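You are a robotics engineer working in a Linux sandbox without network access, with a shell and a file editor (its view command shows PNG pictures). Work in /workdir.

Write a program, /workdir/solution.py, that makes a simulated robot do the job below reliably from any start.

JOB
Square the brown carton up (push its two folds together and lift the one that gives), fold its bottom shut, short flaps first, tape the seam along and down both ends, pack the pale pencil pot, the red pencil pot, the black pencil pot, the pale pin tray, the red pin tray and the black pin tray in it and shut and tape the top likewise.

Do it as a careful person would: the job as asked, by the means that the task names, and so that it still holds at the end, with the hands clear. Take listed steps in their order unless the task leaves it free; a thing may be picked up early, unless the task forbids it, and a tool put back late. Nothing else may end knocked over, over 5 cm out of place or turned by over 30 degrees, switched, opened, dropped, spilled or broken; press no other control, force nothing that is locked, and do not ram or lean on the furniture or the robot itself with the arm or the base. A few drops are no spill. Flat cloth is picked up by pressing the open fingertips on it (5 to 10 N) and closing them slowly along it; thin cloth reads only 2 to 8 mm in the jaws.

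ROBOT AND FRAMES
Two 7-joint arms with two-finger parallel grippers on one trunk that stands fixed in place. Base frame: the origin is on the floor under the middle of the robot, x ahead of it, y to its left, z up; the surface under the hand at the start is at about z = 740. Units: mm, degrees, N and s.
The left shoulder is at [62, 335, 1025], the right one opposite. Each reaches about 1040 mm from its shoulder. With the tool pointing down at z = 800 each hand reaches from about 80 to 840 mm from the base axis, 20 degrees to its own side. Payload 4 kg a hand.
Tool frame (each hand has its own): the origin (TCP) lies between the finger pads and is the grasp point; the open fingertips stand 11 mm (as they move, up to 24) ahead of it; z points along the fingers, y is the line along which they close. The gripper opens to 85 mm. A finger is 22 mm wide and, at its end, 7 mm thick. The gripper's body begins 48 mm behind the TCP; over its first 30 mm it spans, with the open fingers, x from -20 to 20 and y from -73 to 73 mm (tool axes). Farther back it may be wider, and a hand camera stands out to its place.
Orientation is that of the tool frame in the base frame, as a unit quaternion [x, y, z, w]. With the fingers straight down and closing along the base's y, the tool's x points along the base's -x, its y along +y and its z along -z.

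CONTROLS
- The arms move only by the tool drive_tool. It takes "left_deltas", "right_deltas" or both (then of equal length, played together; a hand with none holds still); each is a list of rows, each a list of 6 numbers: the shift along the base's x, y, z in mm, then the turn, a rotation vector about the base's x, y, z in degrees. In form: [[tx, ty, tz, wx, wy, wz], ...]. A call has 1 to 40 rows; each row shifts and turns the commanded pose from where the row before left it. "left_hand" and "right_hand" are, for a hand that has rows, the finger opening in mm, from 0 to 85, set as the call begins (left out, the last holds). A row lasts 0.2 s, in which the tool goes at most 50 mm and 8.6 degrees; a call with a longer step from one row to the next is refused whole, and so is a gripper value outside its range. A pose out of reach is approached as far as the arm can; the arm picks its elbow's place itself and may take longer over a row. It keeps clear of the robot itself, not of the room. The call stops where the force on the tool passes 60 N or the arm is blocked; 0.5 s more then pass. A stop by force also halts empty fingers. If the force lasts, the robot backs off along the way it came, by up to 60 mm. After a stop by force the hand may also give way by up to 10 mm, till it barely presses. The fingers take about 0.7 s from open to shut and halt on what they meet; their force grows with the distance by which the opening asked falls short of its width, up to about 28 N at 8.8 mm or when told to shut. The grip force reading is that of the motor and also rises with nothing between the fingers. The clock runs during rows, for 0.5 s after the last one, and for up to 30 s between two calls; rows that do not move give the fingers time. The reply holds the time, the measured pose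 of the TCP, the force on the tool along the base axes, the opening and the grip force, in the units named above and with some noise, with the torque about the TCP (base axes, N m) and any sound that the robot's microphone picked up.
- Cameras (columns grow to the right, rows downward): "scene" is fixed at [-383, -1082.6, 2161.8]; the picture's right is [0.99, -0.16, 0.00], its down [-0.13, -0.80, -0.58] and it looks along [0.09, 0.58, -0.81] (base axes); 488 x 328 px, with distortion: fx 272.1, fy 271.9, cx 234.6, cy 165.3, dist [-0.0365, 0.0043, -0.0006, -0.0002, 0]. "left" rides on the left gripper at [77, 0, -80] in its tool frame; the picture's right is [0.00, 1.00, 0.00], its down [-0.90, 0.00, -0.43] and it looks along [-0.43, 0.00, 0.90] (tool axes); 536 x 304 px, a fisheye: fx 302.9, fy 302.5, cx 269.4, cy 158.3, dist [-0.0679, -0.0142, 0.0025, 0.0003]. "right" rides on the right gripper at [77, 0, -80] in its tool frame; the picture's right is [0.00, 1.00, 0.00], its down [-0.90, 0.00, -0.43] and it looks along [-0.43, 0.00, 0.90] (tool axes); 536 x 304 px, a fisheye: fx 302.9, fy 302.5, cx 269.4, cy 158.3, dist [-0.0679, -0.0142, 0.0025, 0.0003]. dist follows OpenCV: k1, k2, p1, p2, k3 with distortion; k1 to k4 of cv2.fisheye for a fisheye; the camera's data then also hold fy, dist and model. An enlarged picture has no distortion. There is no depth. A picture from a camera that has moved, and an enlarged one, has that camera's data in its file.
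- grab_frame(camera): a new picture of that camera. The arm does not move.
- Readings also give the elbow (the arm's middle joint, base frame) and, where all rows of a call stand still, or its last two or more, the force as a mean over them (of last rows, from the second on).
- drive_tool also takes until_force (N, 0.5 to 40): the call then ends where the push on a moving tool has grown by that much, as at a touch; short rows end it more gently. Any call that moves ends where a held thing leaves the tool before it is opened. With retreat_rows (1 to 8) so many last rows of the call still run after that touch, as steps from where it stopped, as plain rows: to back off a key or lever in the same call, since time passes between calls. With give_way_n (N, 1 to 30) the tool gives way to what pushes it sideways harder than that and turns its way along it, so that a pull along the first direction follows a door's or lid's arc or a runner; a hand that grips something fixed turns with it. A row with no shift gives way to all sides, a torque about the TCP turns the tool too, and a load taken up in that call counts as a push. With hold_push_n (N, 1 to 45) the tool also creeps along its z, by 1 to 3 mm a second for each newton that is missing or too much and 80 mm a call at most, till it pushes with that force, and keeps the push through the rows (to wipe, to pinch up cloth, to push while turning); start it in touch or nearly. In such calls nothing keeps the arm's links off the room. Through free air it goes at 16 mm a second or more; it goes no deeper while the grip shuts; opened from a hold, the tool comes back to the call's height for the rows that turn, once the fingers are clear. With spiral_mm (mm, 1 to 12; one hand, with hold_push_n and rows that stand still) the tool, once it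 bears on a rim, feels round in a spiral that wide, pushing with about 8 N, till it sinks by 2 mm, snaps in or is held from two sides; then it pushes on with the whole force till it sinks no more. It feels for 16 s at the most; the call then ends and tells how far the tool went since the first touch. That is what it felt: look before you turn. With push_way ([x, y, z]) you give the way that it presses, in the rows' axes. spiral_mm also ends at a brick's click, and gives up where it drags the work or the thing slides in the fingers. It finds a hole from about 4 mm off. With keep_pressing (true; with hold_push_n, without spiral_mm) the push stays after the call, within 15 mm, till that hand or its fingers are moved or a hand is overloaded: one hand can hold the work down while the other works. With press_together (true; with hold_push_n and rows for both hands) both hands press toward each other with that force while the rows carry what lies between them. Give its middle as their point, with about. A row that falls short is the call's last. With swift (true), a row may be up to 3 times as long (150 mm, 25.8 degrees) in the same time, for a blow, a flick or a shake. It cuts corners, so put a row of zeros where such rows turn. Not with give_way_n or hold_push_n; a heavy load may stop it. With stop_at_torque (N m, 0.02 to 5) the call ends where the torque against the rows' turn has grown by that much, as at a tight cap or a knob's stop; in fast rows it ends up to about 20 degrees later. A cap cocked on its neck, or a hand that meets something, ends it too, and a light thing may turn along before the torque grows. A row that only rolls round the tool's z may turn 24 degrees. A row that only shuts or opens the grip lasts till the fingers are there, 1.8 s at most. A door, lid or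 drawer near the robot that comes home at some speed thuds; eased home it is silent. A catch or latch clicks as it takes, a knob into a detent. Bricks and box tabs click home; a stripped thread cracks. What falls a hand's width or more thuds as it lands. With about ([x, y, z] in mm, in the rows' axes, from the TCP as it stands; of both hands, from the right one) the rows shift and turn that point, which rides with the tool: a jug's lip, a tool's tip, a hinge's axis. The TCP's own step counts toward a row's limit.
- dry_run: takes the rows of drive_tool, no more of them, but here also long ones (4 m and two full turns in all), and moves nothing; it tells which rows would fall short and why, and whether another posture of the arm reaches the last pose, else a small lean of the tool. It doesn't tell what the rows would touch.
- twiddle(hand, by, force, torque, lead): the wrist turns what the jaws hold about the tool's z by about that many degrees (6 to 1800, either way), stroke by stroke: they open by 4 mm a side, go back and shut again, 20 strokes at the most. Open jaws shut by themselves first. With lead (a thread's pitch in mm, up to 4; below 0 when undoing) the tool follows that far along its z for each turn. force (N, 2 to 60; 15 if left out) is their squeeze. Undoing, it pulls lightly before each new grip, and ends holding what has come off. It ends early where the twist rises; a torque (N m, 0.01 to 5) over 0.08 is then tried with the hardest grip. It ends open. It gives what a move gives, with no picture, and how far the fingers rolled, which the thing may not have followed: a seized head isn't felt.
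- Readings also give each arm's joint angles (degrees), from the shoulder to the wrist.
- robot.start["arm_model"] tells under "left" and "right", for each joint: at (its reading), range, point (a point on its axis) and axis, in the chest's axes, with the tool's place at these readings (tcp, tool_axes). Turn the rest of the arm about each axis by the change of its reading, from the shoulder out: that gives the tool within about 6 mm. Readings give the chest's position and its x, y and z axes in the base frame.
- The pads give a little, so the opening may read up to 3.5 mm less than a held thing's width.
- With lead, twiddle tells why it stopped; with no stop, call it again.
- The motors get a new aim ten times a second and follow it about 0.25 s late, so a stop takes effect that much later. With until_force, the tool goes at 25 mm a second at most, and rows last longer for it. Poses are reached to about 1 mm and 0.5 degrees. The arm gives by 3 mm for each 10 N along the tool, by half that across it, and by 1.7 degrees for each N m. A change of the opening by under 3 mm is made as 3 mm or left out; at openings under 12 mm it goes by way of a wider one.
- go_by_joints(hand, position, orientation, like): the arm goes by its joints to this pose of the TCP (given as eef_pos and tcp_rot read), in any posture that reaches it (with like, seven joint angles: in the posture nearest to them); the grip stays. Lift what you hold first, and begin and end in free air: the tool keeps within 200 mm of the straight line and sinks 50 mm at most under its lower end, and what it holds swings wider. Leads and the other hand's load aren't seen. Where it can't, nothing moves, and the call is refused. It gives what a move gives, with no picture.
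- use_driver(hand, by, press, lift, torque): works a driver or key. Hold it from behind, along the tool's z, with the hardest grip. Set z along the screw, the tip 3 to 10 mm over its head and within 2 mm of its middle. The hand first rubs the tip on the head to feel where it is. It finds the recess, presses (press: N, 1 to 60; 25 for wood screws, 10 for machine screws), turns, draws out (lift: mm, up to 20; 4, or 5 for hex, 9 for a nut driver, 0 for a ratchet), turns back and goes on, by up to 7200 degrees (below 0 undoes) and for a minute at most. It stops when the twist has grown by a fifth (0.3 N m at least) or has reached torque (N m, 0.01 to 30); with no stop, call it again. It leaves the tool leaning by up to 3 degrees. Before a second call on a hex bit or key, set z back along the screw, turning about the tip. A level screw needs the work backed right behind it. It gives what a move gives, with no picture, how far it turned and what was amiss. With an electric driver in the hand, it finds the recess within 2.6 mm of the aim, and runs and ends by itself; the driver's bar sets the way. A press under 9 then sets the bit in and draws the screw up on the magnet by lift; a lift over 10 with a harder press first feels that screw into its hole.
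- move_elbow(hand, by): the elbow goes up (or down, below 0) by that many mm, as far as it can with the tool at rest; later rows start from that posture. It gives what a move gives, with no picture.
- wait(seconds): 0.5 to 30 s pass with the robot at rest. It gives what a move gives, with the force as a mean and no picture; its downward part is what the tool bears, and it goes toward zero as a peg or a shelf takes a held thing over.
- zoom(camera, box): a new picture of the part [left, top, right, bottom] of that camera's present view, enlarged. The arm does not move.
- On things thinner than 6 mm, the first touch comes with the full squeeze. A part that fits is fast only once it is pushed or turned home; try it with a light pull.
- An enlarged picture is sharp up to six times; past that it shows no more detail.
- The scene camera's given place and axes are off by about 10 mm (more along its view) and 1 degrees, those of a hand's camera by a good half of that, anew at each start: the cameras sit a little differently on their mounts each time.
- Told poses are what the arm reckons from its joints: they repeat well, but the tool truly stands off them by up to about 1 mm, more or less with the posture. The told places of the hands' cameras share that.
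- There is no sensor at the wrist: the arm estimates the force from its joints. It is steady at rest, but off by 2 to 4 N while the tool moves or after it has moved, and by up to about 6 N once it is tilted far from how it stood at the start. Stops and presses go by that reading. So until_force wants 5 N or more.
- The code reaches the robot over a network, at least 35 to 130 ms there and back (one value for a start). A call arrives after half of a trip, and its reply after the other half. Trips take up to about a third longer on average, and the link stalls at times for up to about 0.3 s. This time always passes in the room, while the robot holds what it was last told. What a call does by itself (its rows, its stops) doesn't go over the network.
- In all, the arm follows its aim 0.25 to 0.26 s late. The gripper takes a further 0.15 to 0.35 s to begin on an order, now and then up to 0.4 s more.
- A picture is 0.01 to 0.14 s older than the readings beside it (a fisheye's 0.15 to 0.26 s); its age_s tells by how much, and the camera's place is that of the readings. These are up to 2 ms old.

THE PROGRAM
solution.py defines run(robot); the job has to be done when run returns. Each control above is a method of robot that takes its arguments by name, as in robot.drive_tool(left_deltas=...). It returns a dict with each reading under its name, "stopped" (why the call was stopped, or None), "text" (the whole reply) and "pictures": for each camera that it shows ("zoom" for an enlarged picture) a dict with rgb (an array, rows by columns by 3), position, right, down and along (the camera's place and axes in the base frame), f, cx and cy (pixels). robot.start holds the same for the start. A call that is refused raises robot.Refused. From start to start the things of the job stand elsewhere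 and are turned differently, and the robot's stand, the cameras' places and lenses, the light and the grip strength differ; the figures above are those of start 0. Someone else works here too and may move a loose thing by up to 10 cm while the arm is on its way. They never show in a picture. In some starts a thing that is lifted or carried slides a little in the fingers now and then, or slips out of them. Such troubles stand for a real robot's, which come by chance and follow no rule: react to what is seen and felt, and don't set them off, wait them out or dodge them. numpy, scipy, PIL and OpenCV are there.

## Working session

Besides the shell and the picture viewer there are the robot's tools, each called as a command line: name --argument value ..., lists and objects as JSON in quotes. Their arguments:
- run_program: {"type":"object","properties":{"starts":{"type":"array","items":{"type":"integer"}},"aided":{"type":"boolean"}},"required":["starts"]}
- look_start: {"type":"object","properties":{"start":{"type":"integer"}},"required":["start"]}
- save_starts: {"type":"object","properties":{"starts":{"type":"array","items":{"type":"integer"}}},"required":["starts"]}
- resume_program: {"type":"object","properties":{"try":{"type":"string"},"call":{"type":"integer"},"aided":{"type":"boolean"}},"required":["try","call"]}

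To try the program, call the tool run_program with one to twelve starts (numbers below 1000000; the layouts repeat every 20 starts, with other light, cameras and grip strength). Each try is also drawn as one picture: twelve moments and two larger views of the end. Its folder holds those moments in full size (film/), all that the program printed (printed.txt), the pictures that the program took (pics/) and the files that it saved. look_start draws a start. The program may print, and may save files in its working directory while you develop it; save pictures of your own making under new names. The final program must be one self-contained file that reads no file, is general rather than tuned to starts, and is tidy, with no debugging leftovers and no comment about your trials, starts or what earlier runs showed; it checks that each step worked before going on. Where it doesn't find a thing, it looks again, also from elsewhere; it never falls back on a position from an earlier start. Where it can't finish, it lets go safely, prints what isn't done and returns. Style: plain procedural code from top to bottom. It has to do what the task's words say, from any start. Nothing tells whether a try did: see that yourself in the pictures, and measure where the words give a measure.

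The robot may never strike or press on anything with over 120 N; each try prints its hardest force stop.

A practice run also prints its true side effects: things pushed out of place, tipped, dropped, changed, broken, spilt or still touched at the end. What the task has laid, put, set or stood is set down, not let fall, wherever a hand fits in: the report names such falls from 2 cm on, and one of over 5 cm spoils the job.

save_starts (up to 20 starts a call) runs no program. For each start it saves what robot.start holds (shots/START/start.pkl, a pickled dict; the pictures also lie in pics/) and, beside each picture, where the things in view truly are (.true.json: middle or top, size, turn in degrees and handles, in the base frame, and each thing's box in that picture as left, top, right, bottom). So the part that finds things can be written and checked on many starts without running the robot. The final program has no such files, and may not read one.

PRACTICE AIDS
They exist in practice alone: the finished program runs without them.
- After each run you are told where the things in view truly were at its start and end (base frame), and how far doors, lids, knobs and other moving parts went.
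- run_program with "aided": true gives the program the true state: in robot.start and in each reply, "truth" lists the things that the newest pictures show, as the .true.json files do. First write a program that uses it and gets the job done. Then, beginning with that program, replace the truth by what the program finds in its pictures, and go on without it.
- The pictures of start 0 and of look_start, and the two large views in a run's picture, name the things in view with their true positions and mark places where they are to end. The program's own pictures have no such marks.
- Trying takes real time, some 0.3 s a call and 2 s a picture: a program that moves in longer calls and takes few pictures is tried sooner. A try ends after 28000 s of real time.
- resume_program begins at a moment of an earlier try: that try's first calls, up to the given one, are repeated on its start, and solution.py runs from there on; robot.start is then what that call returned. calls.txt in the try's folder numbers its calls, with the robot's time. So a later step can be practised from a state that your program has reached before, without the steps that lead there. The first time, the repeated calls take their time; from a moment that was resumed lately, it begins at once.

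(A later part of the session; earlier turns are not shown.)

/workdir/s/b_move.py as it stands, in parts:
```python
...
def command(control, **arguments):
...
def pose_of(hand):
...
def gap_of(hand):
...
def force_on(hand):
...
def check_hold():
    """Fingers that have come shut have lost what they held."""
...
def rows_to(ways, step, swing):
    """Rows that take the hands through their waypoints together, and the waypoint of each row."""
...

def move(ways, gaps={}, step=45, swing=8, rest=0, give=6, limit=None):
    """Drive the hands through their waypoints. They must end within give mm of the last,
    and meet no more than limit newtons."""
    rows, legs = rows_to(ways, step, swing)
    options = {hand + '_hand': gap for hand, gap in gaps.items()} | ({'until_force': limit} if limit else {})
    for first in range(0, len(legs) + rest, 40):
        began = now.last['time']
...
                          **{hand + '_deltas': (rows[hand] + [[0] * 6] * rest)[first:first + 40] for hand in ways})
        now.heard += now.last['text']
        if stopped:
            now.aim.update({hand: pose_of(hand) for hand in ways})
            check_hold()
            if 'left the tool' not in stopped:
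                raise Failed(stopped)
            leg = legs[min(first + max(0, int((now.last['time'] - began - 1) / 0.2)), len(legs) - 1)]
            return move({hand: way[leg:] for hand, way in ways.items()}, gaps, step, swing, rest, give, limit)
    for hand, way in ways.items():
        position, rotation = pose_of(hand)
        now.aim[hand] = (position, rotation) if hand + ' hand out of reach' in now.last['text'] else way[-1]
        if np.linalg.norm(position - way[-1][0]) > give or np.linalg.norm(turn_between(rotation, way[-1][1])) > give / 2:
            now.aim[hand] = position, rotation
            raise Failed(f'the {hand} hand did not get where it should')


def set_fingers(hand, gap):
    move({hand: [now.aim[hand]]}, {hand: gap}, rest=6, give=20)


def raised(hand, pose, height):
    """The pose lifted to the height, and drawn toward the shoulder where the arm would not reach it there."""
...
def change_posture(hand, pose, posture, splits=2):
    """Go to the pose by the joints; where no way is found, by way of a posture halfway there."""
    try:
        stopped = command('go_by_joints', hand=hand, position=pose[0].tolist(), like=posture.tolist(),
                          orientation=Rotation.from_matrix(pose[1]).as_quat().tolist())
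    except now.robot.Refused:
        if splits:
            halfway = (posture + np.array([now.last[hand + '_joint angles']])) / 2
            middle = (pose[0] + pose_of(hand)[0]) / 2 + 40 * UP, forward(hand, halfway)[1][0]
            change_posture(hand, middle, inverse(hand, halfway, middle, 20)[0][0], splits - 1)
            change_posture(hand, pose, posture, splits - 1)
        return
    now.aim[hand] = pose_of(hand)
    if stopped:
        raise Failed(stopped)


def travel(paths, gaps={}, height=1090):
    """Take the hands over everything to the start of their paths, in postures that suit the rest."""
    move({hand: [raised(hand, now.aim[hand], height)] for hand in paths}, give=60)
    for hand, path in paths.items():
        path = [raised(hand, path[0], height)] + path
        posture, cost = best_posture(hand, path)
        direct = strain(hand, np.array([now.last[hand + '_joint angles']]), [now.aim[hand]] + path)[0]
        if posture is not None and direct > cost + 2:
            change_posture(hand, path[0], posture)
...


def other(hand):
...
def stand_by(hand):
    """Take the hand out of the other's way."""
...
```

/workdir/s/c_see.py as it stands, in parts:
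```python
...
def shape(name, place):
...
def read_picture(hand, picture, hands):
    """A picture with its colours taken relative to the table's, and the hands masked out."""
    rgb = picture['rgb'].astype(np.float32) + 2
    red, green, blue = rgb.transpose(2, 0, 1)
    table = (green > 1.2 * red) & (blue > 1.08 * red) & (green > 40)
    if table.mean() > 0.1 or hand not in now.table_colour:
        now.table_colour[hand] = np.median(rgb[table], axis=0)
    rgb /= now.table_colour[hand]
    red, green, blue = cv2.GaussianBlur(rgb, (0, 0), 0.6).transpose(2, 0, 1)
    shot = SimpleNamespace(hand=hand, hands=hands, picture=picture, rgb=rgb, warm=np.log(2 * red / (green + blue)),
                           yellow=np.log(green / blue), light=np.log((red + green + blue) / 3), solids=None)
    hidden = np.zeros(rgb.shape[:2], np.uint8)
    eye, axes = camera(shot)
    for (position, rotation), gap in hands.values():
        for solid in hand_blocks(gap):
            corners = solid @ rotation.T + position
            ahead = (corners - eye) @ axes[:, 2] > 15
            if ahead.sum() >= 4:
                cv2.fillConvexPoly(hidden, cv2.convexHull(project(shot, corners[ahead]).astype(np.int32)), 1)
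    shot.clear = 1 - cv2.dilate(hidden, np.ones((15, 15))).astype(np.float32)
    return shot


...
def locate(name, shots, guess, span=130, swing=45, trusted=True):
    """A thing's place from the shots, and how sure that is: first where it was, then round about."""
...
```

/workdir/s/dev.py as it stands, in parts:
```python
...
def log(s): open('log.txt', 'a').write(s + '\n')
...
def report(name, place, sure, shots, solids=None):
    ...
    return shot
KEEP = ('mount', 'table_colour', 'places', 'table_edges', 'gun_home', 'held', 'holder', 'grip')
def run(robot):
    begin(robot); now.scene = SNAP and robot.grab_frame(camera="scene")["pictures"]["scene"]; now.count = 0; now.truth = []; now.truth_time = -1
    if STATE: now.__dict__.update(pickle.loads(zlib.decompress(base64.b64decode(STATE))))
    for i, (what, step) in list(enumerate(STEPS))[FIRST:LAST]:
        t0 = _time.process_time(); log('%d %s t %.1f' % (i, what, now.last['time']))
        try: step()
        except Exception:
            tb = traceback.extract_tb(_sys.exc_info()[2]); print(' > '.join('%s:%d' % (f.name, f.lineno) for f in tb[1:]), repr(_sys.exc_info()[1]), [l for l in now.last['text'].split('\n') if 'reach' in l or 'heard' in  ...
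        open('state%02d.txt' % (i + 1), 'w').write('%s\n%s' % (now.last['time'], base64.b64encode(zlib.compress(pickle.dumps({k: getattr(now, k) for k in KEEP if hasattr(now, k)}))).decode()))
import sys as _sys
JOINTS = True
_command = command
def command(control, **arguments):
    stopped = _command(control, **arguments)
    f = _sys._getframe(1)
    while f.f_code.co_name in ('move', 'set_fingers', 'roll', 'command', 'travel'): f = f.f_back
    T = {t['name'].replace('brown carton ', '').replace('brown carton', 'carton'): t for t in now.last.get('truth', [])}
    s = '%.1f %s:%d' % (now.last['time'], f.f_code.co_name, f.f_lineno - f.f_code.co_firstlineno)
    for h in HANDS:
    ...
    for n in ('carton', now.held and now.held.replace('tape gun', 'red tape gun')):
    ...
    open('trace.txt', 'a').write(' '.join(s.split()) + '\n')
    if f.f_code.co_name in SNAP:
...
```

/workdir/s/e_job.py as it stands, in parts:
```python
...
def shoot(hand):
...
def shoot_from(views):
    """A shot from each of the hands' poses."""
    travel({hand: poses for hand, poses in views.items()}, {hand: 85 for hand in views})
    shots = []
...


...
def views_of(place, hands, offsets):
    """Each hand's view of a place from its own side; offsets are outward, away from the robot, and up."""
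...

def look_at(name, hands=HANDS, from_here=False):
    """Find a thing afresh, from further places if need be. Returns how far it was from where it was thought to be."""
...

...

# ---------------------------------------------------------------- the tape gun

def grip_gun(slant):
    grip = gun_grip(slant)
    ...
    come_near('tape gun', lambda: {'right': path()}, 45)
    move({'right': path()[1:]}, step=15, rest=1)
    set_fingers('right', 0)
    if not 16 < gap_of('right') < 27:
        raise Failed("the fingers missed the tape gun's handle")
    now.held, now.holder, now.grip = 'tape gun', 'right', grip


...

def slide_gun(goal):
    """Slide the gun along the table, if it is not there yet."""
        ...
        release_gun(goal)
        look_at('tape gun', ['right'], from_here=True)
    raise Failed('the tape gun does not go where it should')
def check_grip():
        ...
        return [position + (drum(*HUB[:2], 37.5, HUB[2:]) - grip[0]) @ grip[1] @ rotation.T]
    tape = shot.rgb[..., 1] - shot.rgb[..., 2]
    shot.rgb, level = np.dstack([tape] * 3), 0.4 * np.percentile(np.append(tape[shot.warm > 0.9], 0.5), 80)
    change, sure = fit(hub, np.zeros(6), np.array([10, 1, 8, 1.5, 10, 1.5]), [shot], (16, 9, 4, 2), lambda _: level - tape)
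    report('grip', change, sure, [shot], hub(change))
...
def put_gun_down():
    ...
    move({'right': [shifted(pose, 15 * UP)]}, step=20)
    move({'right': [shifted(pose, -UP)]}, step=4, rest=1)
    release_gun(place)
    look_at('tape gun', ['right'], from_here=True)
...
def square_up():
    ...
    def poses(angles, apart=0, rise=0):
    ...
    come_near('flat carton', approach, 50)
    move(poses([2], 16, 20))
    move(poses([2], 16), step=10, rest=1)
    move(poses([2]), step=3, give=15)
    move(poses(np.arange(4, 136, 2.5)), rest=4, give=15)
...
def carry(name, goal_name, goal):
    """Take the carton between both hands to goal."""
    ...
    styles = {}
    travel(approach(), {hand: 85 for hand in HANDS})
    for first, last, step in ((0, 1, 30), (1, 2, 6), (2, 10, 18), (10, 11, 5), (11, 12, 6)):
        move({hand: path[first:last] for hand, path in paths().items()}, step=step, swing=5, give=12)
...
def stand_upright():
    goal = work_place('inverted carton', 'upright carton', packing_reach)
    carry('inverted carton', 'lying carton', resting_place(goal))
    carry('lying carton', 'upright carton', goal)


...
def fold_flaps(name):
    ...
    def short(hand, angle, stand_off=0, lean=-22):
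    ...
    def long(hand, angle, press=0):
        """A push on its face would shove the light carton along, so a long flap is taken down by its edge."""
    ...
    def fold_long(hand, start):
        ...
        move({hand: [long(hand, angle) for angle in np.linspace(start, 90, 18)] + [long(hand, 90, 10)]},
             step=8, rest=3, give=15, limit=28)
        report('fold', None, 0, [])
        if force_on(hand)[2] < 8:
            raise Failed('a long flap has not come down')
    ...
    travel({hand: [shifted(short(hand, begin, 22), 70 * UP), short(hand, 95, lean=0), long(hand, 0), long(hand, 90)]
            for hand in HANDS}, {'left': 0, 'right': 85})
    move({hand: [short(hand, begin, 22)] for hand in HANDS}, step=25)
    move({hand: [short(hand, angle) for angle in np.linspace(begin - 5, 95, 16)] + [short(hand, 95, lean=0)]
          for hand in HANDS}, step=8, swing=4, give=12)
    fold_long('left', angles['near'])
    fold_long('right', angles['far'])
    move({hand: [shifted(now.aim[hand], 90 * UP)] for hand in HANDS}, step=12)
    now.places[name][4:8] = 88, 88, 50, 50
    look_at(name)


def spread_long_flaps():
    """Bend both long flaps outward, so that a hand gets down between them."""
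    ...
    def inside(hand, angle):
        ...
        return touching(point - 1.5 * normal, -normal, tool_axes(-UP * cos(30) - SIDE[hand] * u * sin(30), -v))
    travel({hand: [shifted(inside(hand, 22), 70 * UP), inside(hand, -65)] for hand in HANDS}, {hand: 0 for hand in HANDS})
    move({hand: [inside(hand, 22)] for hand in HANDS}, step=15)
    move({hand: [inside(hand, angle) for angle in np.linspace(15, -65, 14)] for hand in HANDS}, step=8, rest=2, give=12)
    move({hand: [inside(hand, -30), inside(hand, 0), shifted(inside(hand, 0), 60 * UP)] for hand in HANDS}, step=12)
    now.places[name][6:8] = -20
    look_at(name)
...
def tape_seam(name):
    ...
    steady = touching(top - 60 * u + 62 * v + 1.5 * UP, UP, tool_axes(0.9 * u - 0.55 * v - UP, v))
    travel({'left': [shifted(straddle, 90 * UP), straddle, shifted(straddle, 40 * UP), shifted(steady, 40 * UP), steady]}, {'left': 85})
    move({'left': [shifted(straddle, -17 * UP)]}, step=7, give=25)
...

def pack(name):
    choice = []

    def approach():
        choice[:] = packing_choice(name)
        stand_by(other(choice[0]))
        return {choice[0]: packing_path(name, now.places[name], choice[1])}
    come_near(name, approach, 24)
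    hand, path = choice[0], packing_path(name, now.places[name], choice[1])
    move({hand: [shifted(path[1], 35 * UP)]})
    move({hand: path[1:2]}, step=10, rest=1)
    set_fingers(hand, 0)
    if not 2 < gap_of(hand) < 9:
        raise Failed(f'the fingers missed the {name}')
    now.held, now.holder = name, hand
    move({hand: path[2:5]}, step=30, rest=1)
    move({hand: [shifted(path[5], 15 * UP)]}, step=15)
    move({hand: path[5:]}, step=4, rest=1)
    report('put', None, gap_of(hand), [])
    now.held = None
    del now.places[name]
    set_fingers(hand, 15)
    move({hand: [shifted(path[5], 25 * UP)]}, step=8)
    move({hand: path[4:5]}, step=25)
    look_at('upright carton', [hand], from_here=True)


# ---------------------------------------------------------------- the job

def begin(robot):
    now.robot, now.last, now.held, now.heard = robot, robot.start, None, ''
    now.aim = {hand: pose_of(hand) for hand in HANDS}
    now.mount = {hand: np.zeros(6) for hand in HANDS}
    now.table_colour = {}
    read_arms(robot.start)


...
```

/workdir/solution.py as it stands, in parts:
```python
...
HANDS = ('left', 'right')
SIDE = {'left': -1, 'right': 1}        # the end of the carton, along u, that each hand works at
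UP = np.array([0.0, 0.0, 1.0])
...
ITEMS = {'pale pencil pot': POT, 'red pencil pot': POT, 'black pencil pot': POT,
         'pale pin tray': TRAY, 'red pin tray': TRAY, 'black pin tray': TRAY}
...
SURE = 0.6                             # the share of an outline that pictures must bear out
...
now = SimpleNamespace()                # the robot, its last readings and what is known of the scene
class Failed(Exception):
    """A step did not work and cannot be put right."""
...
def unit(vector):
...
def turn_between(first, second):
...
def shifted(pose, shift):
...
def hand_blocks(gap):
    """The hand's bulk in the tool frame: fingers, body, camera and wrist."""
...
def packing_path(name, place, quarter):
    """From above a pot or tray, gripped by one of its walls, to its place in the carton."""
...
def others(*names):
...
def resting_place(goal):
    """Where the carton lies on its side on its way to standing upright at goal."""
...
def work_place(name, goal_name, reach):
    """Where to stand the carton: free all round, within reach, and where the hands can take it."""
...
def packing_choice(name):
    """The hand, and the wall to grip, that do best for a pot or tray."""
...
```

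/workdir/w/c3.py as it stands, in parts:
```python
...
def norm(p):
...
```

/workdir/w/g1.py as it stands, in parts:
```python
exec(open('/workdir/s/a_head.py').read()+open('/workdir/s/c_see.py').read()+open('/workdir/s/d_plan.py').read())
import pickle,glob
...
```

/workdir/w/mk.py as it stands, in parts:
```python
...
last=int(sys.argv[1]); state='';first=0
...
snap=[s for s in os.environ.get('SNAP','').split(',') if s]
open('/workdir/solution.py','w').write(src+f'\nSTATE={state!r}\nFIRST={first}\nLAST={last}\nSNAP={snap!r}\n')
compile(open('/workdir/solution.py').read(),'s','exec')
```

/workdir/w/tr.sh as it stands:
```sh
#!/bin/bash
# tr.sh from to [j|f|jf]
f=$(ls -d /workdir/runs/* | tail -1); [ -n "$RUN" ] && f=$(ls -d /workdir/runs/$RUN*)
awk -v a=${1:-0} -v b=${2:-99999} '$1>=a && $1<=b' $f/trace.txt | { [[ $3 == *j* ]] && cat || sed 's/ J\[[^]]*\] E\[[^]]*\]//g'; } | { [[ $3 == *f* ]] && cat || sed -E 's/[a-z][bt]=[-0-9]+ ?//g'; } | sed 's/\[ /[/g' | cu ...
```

View /workdir/w/m.png

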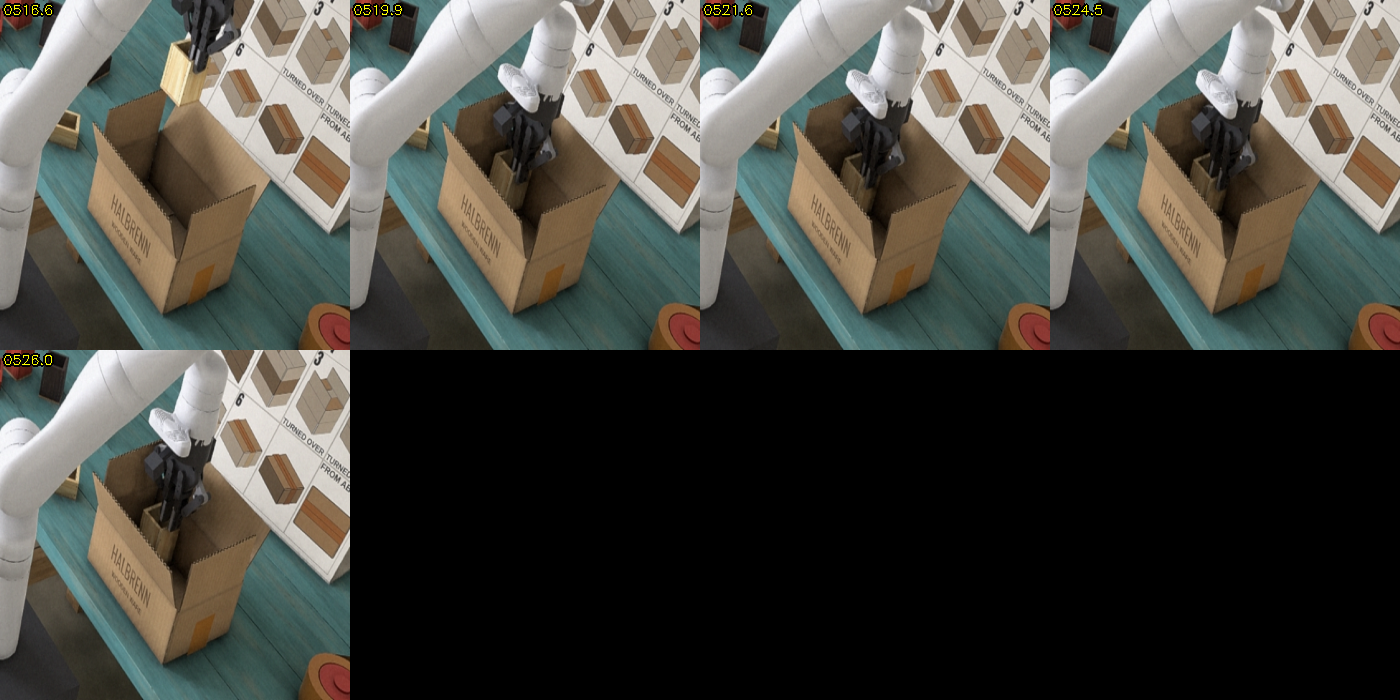

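```bash
cd /workdir; cp -r s s_bak1; python3 - <<'E'
p='s/b_move.py'; s=open(p).read()
a=s.index("def move(ways"); b=s.index("def set_fingers")
s=s[:a]+'''def move(ways, gaps={}, step=45, swing=8, rest=0, give=6, touch=None):
    """Drive the hands through their waypoints; they must end within give mm of the last.
    With touch they stop where they meet that force, and the result tells if they did."""
    rows, legs = rows_to(ways, step, swing)
    options = {hand + '_hand': gap for hand, gap in gaps.items()} | ({'until_force': touch} if touch else {})
    for first in range(0, len(legs) + rest, 40):
        began = now.last['time']
        stopped = command('drive_tool', **options,
                          **{hand + '_deltas': (rows[hand] + [[0] * 6] * rest)[first:first + 40] for hand in ways})
        now.heard += now.last['text']
        if stopped:
            now.aim.update({hand: pose_of(hand) for hand in ways})
        check_hold()
        if stopped and 'left the tool' in stopped:
            leg = legs[min(first + max(0, int((now.last['time'] - began - 1) / 0.2)), len(legs) - 1)]
            return move({hand: way[leg:] for hand, way in ways.items()}, gaps, step, swing, rest, give, touch)
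        if stopped and touch:
            return True
        if stopped:
            raise Failed(stopped)
    missed = []
    for hand, way in ways.items():
        position, rotation = pose_of(hand)
        if np.linalg.norm(position - way[-1][0]) > give or np.linalg.norm(turn_between(rotation, way[-1][1])) > give / 2:
            missed.append(hand)
        now.aim[hand] = (position, rotation) if hand + ' hand out of reach' in now.last['text'] else way[-1]
    if missed:
        raise Failed(f'the {missed[0]} hand did not get where it should')
    return False


def descend(ways, step=5):
    """Move on to where nothing should be in the way."""
    if move(ways, step=step, rest=1, touch=8):
        raise Failed('something is in the way of the fingers')


'''+s[b:]
s=s.replace('''    now.aim[hand] = pose_of(hand)
    if stopped:
        raise Failed(stopped)
''','''    now.aim[hand] = pose_of(hand)
    check_hold()
    if stopped:
        raise Failed(stopped)
''')
s=s.replace('''    move({hand: [raised(hand, path[0], height), path[0]] for hand, path in paths.items()}, gaps, rest=1)''','''    move({hand: [raised(hand, path[0], height), path[0]] for hand, path in paths.items()},
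         {hand: gap for hand in paths if gap is not None and not (now.held and hand == now.holder)}, rest=1)''').replace("def travel(paths, gaps={}, height=1090):","def travel(paths, gap=None, height=1090):")
open(p,'w').write(s)

p='s/c_see.py'; s=open(p).read()
s=s.replace('''    for (position, rotation), gap in hands.values():
        for solid in hand_blocks(gap):
''','''    for name, ((position, rotation), gap) in hands.items():
        for solid in hand_blocks(gap) + (now.load if now.held and name == now.holder else []):
''')
open(p,'w').write(s)

p='s/e_job.py'; s=open(p).read()
s=s.replace("travel({hand: poses for hand, poses in views.items()}, {hand: 85 for hand in views})","travel(views, 85)")
a=s.index("def look_at(name"); b=s.index("# ---------------------------------------------------------------- the tape gun")
s=s[:a]+'''def apart(first, second):
    return np.linalg.norm((first - second)[:3] * [1, 1, 2])


def glance(name, hands, tolerance=12):
    """Whether the hands, as they stand, see the thing still in its place. Its place is brought up to date."""
    expected, shots = now.places[name], [shoot(hand) for hand in hands]
    place, sure = locate(name, shots, expected, 130, 90 if name in ITEMS else 45)
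    report(name, place, sure, shots)
    if sure >= SURE:
        now.places[name] = place
    return sure >= SURE and apart(place, expected) < tolerance


def look_for(guesses, hands=HANDS):
    """Find a thing afresh in one of the guessed attitudes, from further places if need be. Returns its name."""
    for offsets, span in (([(210, -30, 400)], 130), ([(170, -90, 520), (260, 40, 460)], 250)):
        shots, found = shoot_from(views_of(next(iter(guesses.values())), hands, offsets)), []
        for name, guess in guesses.items():
            place, sure = locate(name, shots, guess, span, 180 if name == 'tape gun' else 90 if name in ITEMS else 45)
            report(name, place, sure, shots)
            found.append((sure, name, place))
            if sure > 0.85:
                break
        sure, name, place = max(found, key=lambda entry: entry[0])
        if sure >= (0.4 if name == 'leaflet' else 0.72):
            now.places = others(*guesses) | {name: place}
            return name
    raise Failed(f'the {name} is not to be found')


def look_at(name, hands=HANDS):
    look_for({name: now.places[name]}, hands)


def come_near(name, plan, gap, height=1090):
    """Bring the hands to the start of the paths that plan gives, till the thing is seen to be still in place."""
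    for _ in range(4):
        expected, paths = now.places[name], plan()
        travel(paths, gap, height)
        if glance(name, list(paths)):
            return
        if now.places[name] is expected:
            look_at(name, list(paths))
            if apart(now.places[name], expected) < 12:
                return travel(plan(), gap, height)
    raise Failed(f'the {name} does not stay in one place')


def become(name, goal_name, place):
    """The carton has been given a new attitude or place: see that it has it."""
    guesses = {goal_name: place} | {name: now.places[name]} if name != goal_name else {name: place}
    if look_for(guesses) != goal_name:
        raise Failed('the carton has not come along')


'''+s[b:]
s=s.replace('''    move({'right': path()[1:]}, step=15, rest=1)
    set_fingers('right', 0)
    if not 16 < gap_of('right') < 27:
        raise Failed("the fingers missed the tape gun's handle")
    now.held, now.holder, now.grip = 'tape gun', 'right', grip
''','''    move({'right': path()[1:2]}, step=15, rest=1)
    if not glance('tape gun', ['right']):
        raise Failed('the tape gun is no longer under the hand')
    descend({'right': path()[1:]})
    take('tape gun', 'right', grip, (16, 27))
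''')
s=s.replace('''def grip_gun(slant):''','''def take(name, hand, grip, width):
    """Shut the fingers, which should stop at that width."""
    opening = gap_of(hand)
    set_fingers(hand, 0)
    if not width[0] < gap_of(hand) < width[1]:
        set_fingers(hand, round(min(opening, 85)))
        raise Failed(f'the fingers missed the {name}')
    position, rotation = pose_of(hand)
    now.held, now.holder, now.grip = name, hand, grip
    now.load = [(solid - position) @ rotation for solid in shape(name, now.places[name])]


def grip_gun(slant):''')
s=s.replace("look_at('tape gun', ['right'], from_here=True)","find_gun()")
s=s.replace('''def slide_gun(goal):''','''def find_gun():
    if not glance('tape gun', ['right'], 50):
        look_at('tape gun', ['right'])


def slide_gun(goal):''')
s=s.replace('''    tape = shot.rgb[..., 1] - shot.rgb[..., 2]
''','''    tape = shot.rgb[..., 1] - shot.rgb[..., 2]
    shot.clear[:] = 1
''')
s=s.replace('''    move({'right': [shifted(pose, -UP)]}, step=4, rest=1)
''','''    move({'right': [shifted(pose, -4 * UP)]}, step=3, rest=1, touch=7)
''')
s=s.replace('''    move(poses([2], 16, 20))
    move(poses([2], 16), step=10, rest=1)
''','''    move(poses([2], 16, 30), rest=1)
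    if not glance('flat carton', HANDS):
        raise Failed('the flat carton is no longer between the hands')
    descend(poses([2], 16))
''')
s=s.replace("    travel(approach(), {hand: 85 for hand in HANDS})\n    for first, last, step in ((0, 1, 30), (1, 2, 6),","    come_near(name, approach, 85)\n    descend({hand: path[:1] for hand, path in paths().items()})\n    for first, last, step in ((1, 2, 6),")
s=s.replace('''    goal = work_place('inverted carton', 'upright carton', packing_reach)
    carry('inverted carton', 'lying carton', resting_place(goal))
    carry('lying carton', 'upright carton', goal)
''','''    if 'inverted carton' in now.places:
        now.packing_place = work_place('inverted carton', 'upright carton', packing_reach)
        carry('inverted carton', 'lying carton', resting_place(now.packing_place))
    carry('lying carton', 'upright carton', now.packing_place)
''')
s=s.replace("step=8, rest=3, give=15, limit=28)\n        report('fold', None, 0, [])\n        if force_on(hand)[2] < 8:","step=8, rest=3, give=15, touch=28)\n        report('fold', None, 0, [])\n        if force_on(hand)[2] < 8 or pose_of(hand)[0][2] > long(hand, 90)[0][2] + 6:")
s=s.replace('''            for hand in HANDS}, {'left': 0, 'right': 85})
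    move({hand: [short(hand, begin, 22)] for hand in HANDS}, step=25)
    move({hand: [short(hand, angle) for angle in np.linspace(begin - 5, 95, 16)] + [short(hand, 95, lean=0)]
          for hand in HANDS}, step=8, swing=4, give=12)
''','''            for hand in HANDS}, 85)
    set_fingers('left', 0)
    if max(angles['near'], angles['far']) < 30:
        descend({hand: [short(hand, begin, 22)] for hand in HANDS})
        move({hand: [short(hand, angle) for angle in np.linspace(begin - 5, 95, 16)] + [short(hand, 95, lean=0)]
              for hand in HANDS}, step=8, swing=4, give=12)
''')
s=s.replace('''    now.places[name][4:8] = 88, 88, 50, 50
    look_at(name)
''','''    now.places[name][4:8] = 88, 88, 50, 50
    look_at(name)
    if now.places[name][4:6].min() < 65 or now.places[name][6:8].min() < 25:
        raise Failed('the flaps have sprung open')
''')
s=s.replace("inside(hand, -65)] for hand in HANDS}, {hand: 0 for hand in HANDS})","inside(hand, -50)] for hand in HANDS}, 0)").replace("np.linspace(15, -65, 14)","np.linspace(15, -50, 14)").replace("[inside(hand, -30), inside(hand, 0),","[inside(hand, -25), inside(hand, 0),").replace("now.places[name][6:8] = -20","now.places[name][6:8] = -14")
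s=s.replace("shifted(steady, 40 * UP), steady]}, {'left': 85})","shifted(steady, 40 * UP), steady]}, 85)")
a=s.index("def pack(name):"); b=s.index("# ---------------------------------------------------------------- the job")
s=s[:a]+'''def pack(name):
    """Take a pot or tray by one of its walls and set it down in its place in the carton."""
    carton, choice = 'upright carton', []

    def path():
        return packing_path(name, now.places[name], choice[1])

    def approach():
        choice[:] = packing_choice(name)
        stand_by(other(choice[0]))
        return {choice[0]: path()}
    come_near(name, approach, 24, 1020)
    hand = choice[0]
    move({hand: [shifted(path()[1], 35 * UP)]}, step=20, rest=1)
    if not glance(name, [hand], 8):
        raise Failed(f'the {name} is no longer under the hand')
    descend({hand: [shifted(path()[1], 30 * UP), path()[1]]})
    take(name, hand, (path()[1], None), (2, 9))
    move({hand: path()[2:5]}, step=30, rest=1)
    expected = now.places[carton]
    if glance(carton, [hand], 9):
        now.places[carton] = expected
    above, put = path()[4:]
    move({hand: [above]})
    move({hand: [shifted(put, -4 * UP)]}, step=5, rest=1, touch=6, give=10)
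    report('put', None, pose_of(hand)[0][2] - put[0][2], [])
    if pose_of(hand)[0][2] > put[0][2] + 22:
        raise Failed(f'the {name} does not go down into its place')
    now.held = None
    del now.places[name]
    set_fingers(hand, 15)
    move({hand: [shifted(now.aim[hand], 25 * UP)]}, step=8)
    move({hand: [above]}, step=25)


'''+s[b:]
s=s.replace('''def begin(robot):''','''def withdraw():
    """After a mishap: give way to whatever presses, set down what is held, and take the hands up and aside."""
    for hand in HANDS:
        push = force_on(hand) * [1, 1, 0]
        if np.linalg.norm(push) > 7:
            move({hand: [shifted(now.aim[hand], 20 * unit(push))]}, step=8, give=40)
    move({hand: [shifted(now.aim[hand], 30 * UP)] for hand in HANDS}, step=10, give=60)
    move({hand: [raised(hand, now.aim[hand], 1090)] for hand in HANDS}, step=25, give=60)
    if now.held == 'tape gun':
        stand_by('left')
        put_gun_down()
    elif now.held:
        hand, pose = now.holder, now.grip[0]
        travel({hand: [shifted(pose, 40 * UP), pose]})
        move({hand: [shifted(pose, -4 * UP)]}, step=4, touch=6, give=10)
        now.held = None
        set_fingers(hand, 24)
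    for hand in sorted(HANDS, key=lambda hand: SIDE[hand] * now.aim[hand][0][1] > 0):
        stand_by(hand)


def look_again():
    look_at(next(name for name in now.places if 'carton' in name))


def attempt(step):
    """Do a step, over again where it goes wrong. Returns whether it is done."""
    for count in range(5):
        try:
            if count:
                withdraw()
                look_again()
            step()
            return True
        except (Failed, now.robot.Refused) as trouble:
            mishap(trouble)
    return False


def begin(robot):''')
open(p,'w').write(s)

p='s/dev.py'; s=open(p).read()
a=s.index("        try: step()"); b=s.index("        open('state%02d.txt'")
s=s[:a]+'''        try:
            if not attempt(step): print('GAVE UP at', i, what); return
        except Exception:
            mishap(_sys.exc_info()[1], True); return
'''+s[b:]
s=s.replace("import sys as _sys",'''import sys as _sys
class Enough(Exception): pass
def mishap(trouble, last=False):
    tb = traceback.extract_tb(_sys.exc_info()[2]); now.mishaps = getattr(now, 'mishaps', 0) + 1
    s = ' '.join(['%.0f' % now.last['time'], '>'.join('%s:%d' % (f.name, f.lineno) for f in tb[1:] if f.name not in ('attempt', '<lambda>')), str(trouble)[:110], *[l[:150] for l in now.last['text'].split('\\n') if 'reach' in l or 'heard' in l]])
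    print(s); log('!! ' + s)
    if now.mishaps >= MISHAPS and not last: raise Enough()''')
s=s.replace("'holder', 'grip')","'holder', 'grip', 'load', 'packing_place', 'lie')")
s=s.replace("('move', 'set_fingers', 'roll', 'command', 'travel')","('move', 'set_fingers', 'roll', 'command', 'travel', 'descend')")
open(p,'w').write(s)
p='w/mk.py'; s=open(p).read()
s=s.replace("SNAP={snap!r}\\n')","SNAP={snap!r}\\nMISHAPS={os.environ.get(\"MISHAPS\",4)}\\n')")
open(p,'w').write(s)
E
grep -n "from_here\|limit" s/*.py | grep -v limits; python3 w/mk.py 18 059_start1 12; python3 -m pyflakes solution.py 2>/dev/null | head
```

```text
/workdir/runs/059_start1 time 627.0
263 627.0 s drive_tool
```

resume_program --try "059_start1" --call 263 --aided true

```text
start 1: the program ran to its end; ended at 990 s after 135 calls; force stops 0; side effects: carton left top is still touched; carton right top is still touched; picture: runs/060_start1/film.png
truly, at the start (base frame, mm): brown carton middle [588.0, -225.0, 742.0], turned -105.0 degrees; pale pencil pot middle [438.0, 32.0, 775.0], turned 101.0 degrees; brown carton inside top [547.0, -214.0, 823.0], turned -105.0 degrees; red pencil pot middle [495.0, 208.0, 775.0], turned -172.0 degrees; black pencil pot middle [534.0, 116.0, 775.0], turned -140.0 degrees; pale pin tray middle [388.0, -104.0, 757.0], turned -43.0 degrees; red pin tray middle [405.0, 199.0, 757.0], turned -129.0 degrees; black pin tray middle [572.0, 11.0, 757.0], turned -171.0 degrees; brown carton front bottom flap middle [502.0, -202.0, 742.0], turned to 0.0 degrees (shut 90.0, open 0.0); brown carton left bottom flap middle [513.0, -174.0, 748.0], turned to 0.0 degrees (shut 90.0, open 0.0); brown carton back bottom flap middle [461.0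, -356.0, 751.0], turned to 0.0 degrees (shut 90.0, open 0.0); brown carton left wall middle [595.0, -195.0, 748.0], turned to 2.0 degrees (shut 90.0, open 0.0); brown carton back wall middle [547.0, -379.0, 751.0], turned to 178.0 degrees (shut 90.0, open 0.0); brown carton left top flap middle [678.0, -217.0, 748.0], turned to 0.0 degrees (shut 90.0, open 0.0); brown carton front top flap middle [674.0, -247.0, 742.0], turned to 0.0 degrees (shut 90.0, open 0.0); brown carton back top flap middle [633.0, -402.0, 751.0], turned to 0.0 degrees (shut 90.0, open 0.0)
truly, at the end (base frame, mm): brown carton middle [539.0, -290.0, 790.0], turned -70.0 degrees; pale pencil pot middle [489.0, -243.0, 782.0], turned -159.0 degrees; brown carton inside top [463.0, -318.0, 748.0], turned -70.0 degrees; red pencil pot middle [502.0, -299.0, 778.0], turned -158.0 degrees; black pencil pot middle [528.0, -363.0, 782.0], turned 110.0 degrees; pale pin tray middle [409.0, -267.0, 764.0], turned 20.0 degrees; red pin tray middle [432.0, -327.0, 760.0], turned -158.0 degrees; black pin tray middle [456.0, -391.0, 764.0], turned -159.0 degrees; brown carton left top flap middle [439.0, -253.0, 831.0], turned to 94.7 degrees (shut 90.0, open 0.0); brown carton left wall middle [424.0, -215.0, 790.0], turned to 88.9 degrees (shut 90.0, open 0.0); brown carton right top flap middle [488.0, -387.0, 831.0], turned to 94.1 degrees (shut 90.0, open 0.0); brown carton front top flap middle [559.0, -283.0, 873.0], turned to -30.8 degrees (shut 90.0, open 0.0); brown carton front bottom flap middle [501.0, -304.0, 742.0], turned to 90.0 degrees (shut 90.0, open 0.0); brown carton left bottom flap middle [439.0, -253.0, 745.0], turned to 89.7 degrees (shut 90.0, open 0.0); brown carton back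 top flap middle [372.0, -355.0, 875.0], turned to -23.1 degrees (shut 90.0, open 0.0); brown carton back wall middle [387.0, -350.0, 790.0], turned to 91.1 degrees (shut 90.0, open 0.0)
truly, parts that move: brown carton front bottom flap turns from 90 (shut) to 0 (open) degrees: 0 at the start, 0 to 90 on the way, 90 at the end; brown carton left bottom flap turns from 90 (shut) to 0 (open) degrees: 0 at the start, 0 to 89.7 on the way, 89.7 at the end; brown carton back bottom flap turns from 90 (shut) to 0 (open) degrees: 0 at the start, 0 to 90 on the way, 90 at the end; brown carton left wall turns from 90 (shut) to 0 (open) degrees: 2 at the start, 2 to 88.9 on the way, 88.9 at the end; brown carton back wall turns from 90 (shut) to 0 (open) degrees: 178 at the start, 91.1 to 178 on the way, 91.1 at the end; brown carton left top flap turns from 90 (shut) to 0 (open) degrees: 0 at the start, 0 to 94.7 on the way, 94.7 at the end; brown carton front top flap turns from 90 (shut) to 0 (open) degrees: 0 at the start, -30.9 to 0 on the way, -30.8 at the end; brown carton back top flap turns from 90 (shut) to 0 (open) degrees: 0 at the start, -28.4 to 0 on the way, -23.1 at the end
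634 pack:1293 the red pin tray is no longer under the hand
716 pack:1296>move:253>check_hold:225 the black pin tray has slipped out of the fingers
779 pack:1296>move:253>check_hold:225 the black pin tray has slipped out of the fingers heard: thud
990 fold_flaps:1197>fold_long:1188 a long flap has not come down
990 mishap:1429
```

```bash
cd /workdir; cut -c1-150 runs/060_start1/log.txt | grep -v '!!'
```

```text
12 pack the red pin tray t 626.9
  632 red pin tray [405.9 198.5  51.3] 1.00 err [ 0.9 -0.5  0.3]
  634 red pin tray [417.2 142.2  51.2] 1.00 err [-0.8 16.2  0.2]
  655 upright carton [ 421 -379  -91   -1    1    2  -28  -27   90   90   90   90] 0.96 err [ 1.1 -0.2  0. ] rb=90 rt=-0 lt=0 bt=-28 ft=-31 lw=89
  668 red pin tray [419.8 126.2  51. ] 1.00 err [1.8 0.2 0. ]
  672 red pin tray [420.  126.2  50.6] 1.00 err [ 2.   0.2 -0.4]
  674 red pin tray [420.2 126.1  50.5] 1.00 err [ 2.2  0.1 -0.5]
  685 upright carton [ 421 -379  -90   -1    2    1  -28  -39   90   90   90   90] 0.98 err [ 1.1 -0.9  0. ] bb=90 bt=-28 rt=-0 ft=-31 lt=0 lw=89
  696 put  -1.10 F [0.4 2.1 0.1] [ 1.4 -1.1  0.5]
13 pack the black pin tray t 702.0
  707 black pin tray [573.4  10.5   9.3] 0.98 err [ 1.4 -0.5  0.3]
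  709 black pin tray [573.7  10.    9.6] 0.96 err [ 1.7 -1.   0.6]
  736 upright carton [ 421 -379  -91   -1    1    2  -27  -27   90   90   90   90] 0.97 err [ 1.2 -0.2  0. ] rb=90 rt=-0 lt=0 bt=-28 ft=-31 lw=89
  748 black pin tray [615.   63.4  16.6] 1.00 err [ 2.  -0.6 -0.4]
  768 black pin tray [612.4  63.2  16.8] 0.97 err [-0.6 -0.8 -0.2]
  770 black pin tray [612.1  64.5  17.4] 0.99 err [-0.9  0.5  0.4]
  812 upright carton [ 421 -379  -91   -1    2    2  -27  -27   90   90   90   90] 0.95 err [ 1.1 -0.1  0. ] rb=90 lt=0 rt=-0 bt=-28 ft=-31 lw=89
  832 black pin tray [612.1  64.5  17.4] 0.00 err [154.1  37.5 -12.6]
  847 black pin tray [460.3  26.8  29.8] 0.75 err [ 2.3 -0.2 -0.2]
  852 black pin tray [459.3  27.1  30.1] 1.00 err [1.3 0.1 0.1]
  854 black pin tray [459.5  26.8  30.1] 0.99 err [ 1.5 -0.2  0.1]
  865 upright carton [ 420 -382  -90    0    0    3  -24  -31   90   90   90   90] 0.96  rb=90 bb=90 rt=-0 bt=-28 ft=-31 lt=0
  876 put  1.00 F [1.6 1.2 0.4] [-0.3  0.5  1.1]
14 bring it within reach of the tape gun t 883.2
  908 upright carton [ 417 -378  -92   -3   -1   -4  -34  -30   90   90   90   89] 0.81 err [-2.7 -0.9  0. ] lb=90 rb=90 lt=0 rt=-0 ft=-31 bt=-28 lw=8
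  946 upright carton [ 464 -319  -69   -1    1    2  -26  -28   90   90   90   90] 0.95 err [0.8 1.  0. ] rb=90 rt=-0 lt=0 bt=-27 ft=-31 lw=89
15 fold its top shut t 945.9
  990 fold  0.00 F [ 0.8 -1.3  6. ] [0.2 0.6 2.8]
```

```bash
cd /workdir; w/tr.sh 707 718 | cut -c1-200; w/tr.sh 769 780 | cut -c1-200; w/tr.sh 854 866 | cut -c1-200;  w/tr.sh 965 991 f | sed -E 's/[a-z]b=[-0-9]+ ?//g'| cut -c1-200
```

```text
707.0 come_near:4 R[580 36 878] F[1 0 0] g24 |lw=89 [501 -378 790] y-91 t90
708.9 pack:13 R[582 34 813] F[1 1 0] g24 |lw=89 [501 -378 790] y-91 t90
711.7 pack:16 R[582 34 778] F[1 0 1] g24 |lw=89 [501 -378 790] y-91 t90
714.3 take:3 R[582 34 778] F[1 0 1] g6 |lw=89 [501 -378 790] y-91 t90
715.8 pack:18 R[582 34 910] F[1 -1 -1] g0 |lw=89 [501 -378 790] y-91 t90 [613 64 757] y-163 t0 STOP stopped in row 5 (right hand): the held thing left the tool;
717.4 withdraw:6 L[340 700 1130] F[1 2 -1] g85 R[582 34 940] F[1 0 1] g0 |lw=89 [501 -378 790] y-91 t90
770.1 pack:13 R[608 38 813] F[0 -1 1] g24 |lw=89 [501 -378 790] y-91 t90
772.9 pack:16 R[608 39 778] F[1 1 1] g24 |lw=89 [501 -378 790] y-91 t90
775.5 take:3 R[608 39 778] F[1 1 1] g6 |lw=89 [501 -378 790] y-91 t90
779.2 pack:18 R[449 -45 982] F[1 0 0] g0 |lw=89 [501 -378 790] y-91 t90 [458 27 757] y-150 t0 heard: thud STOP stopped in row 16 (right hand): the held thing left the tool
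854.2 pack:13 R[458 54 815] F[1 0 0] g24 |lw=89 [501 -378 790] y-91 t90
857.0 pack:16 R[458 53 780] F[-1 -1 0] g24 |lw=89 [501 -378 790] y-91 t90
859.6 take:3 R[458 53 780] F[-1 -1 0] g6 |lw=89 [501 -378 790] y-91 t90
865.2 pack:18 R[400 -420 991] F[0 0 0] g6 |[501 -378 790] y-91 t90 [387 -443 968] y179 t0
968.7 fold_flaps:38 L[431 -162 917] F[0 0 2] g0 R[522 -404 924] F[0 0 0] g85 |rt=-0 lt=0 ft=-31 bt=-27 lw=89 [539 -289 790] y-69 t90
975.9 fold_flaps:39 L[457 -232 859] F[0 -4 3] g0 R[488 -310 841] F[0 -2 4] g86 |lt=95 rt=94 ft=-31 lw=89 [539 -290 790] y-70 t90
979.9 fold_long:2 L[324 -284 958] F[-1 -1 0] g0 |lt=93 rt=94 ft=-31 bt=-27 [540 -290 790] y-70 t90
981.6 fold_long:3 L[324 -283 931] F[0 -2 5] g0 |lt=93 rt=94 ft=-31 bt=-28 [539 -290 790] y-70 t90
990.3 fold_long:4 L[416 -249 854] F[1 -1 6] g0 |lt=95 rt=94 ft=-31 bt=-23 lw=89 [539 -290 790] y-70 t90
```

```bash
cd /workdir; MISHAPS=5 python3 w/mk.py 18; nproc
```

```text
2
```

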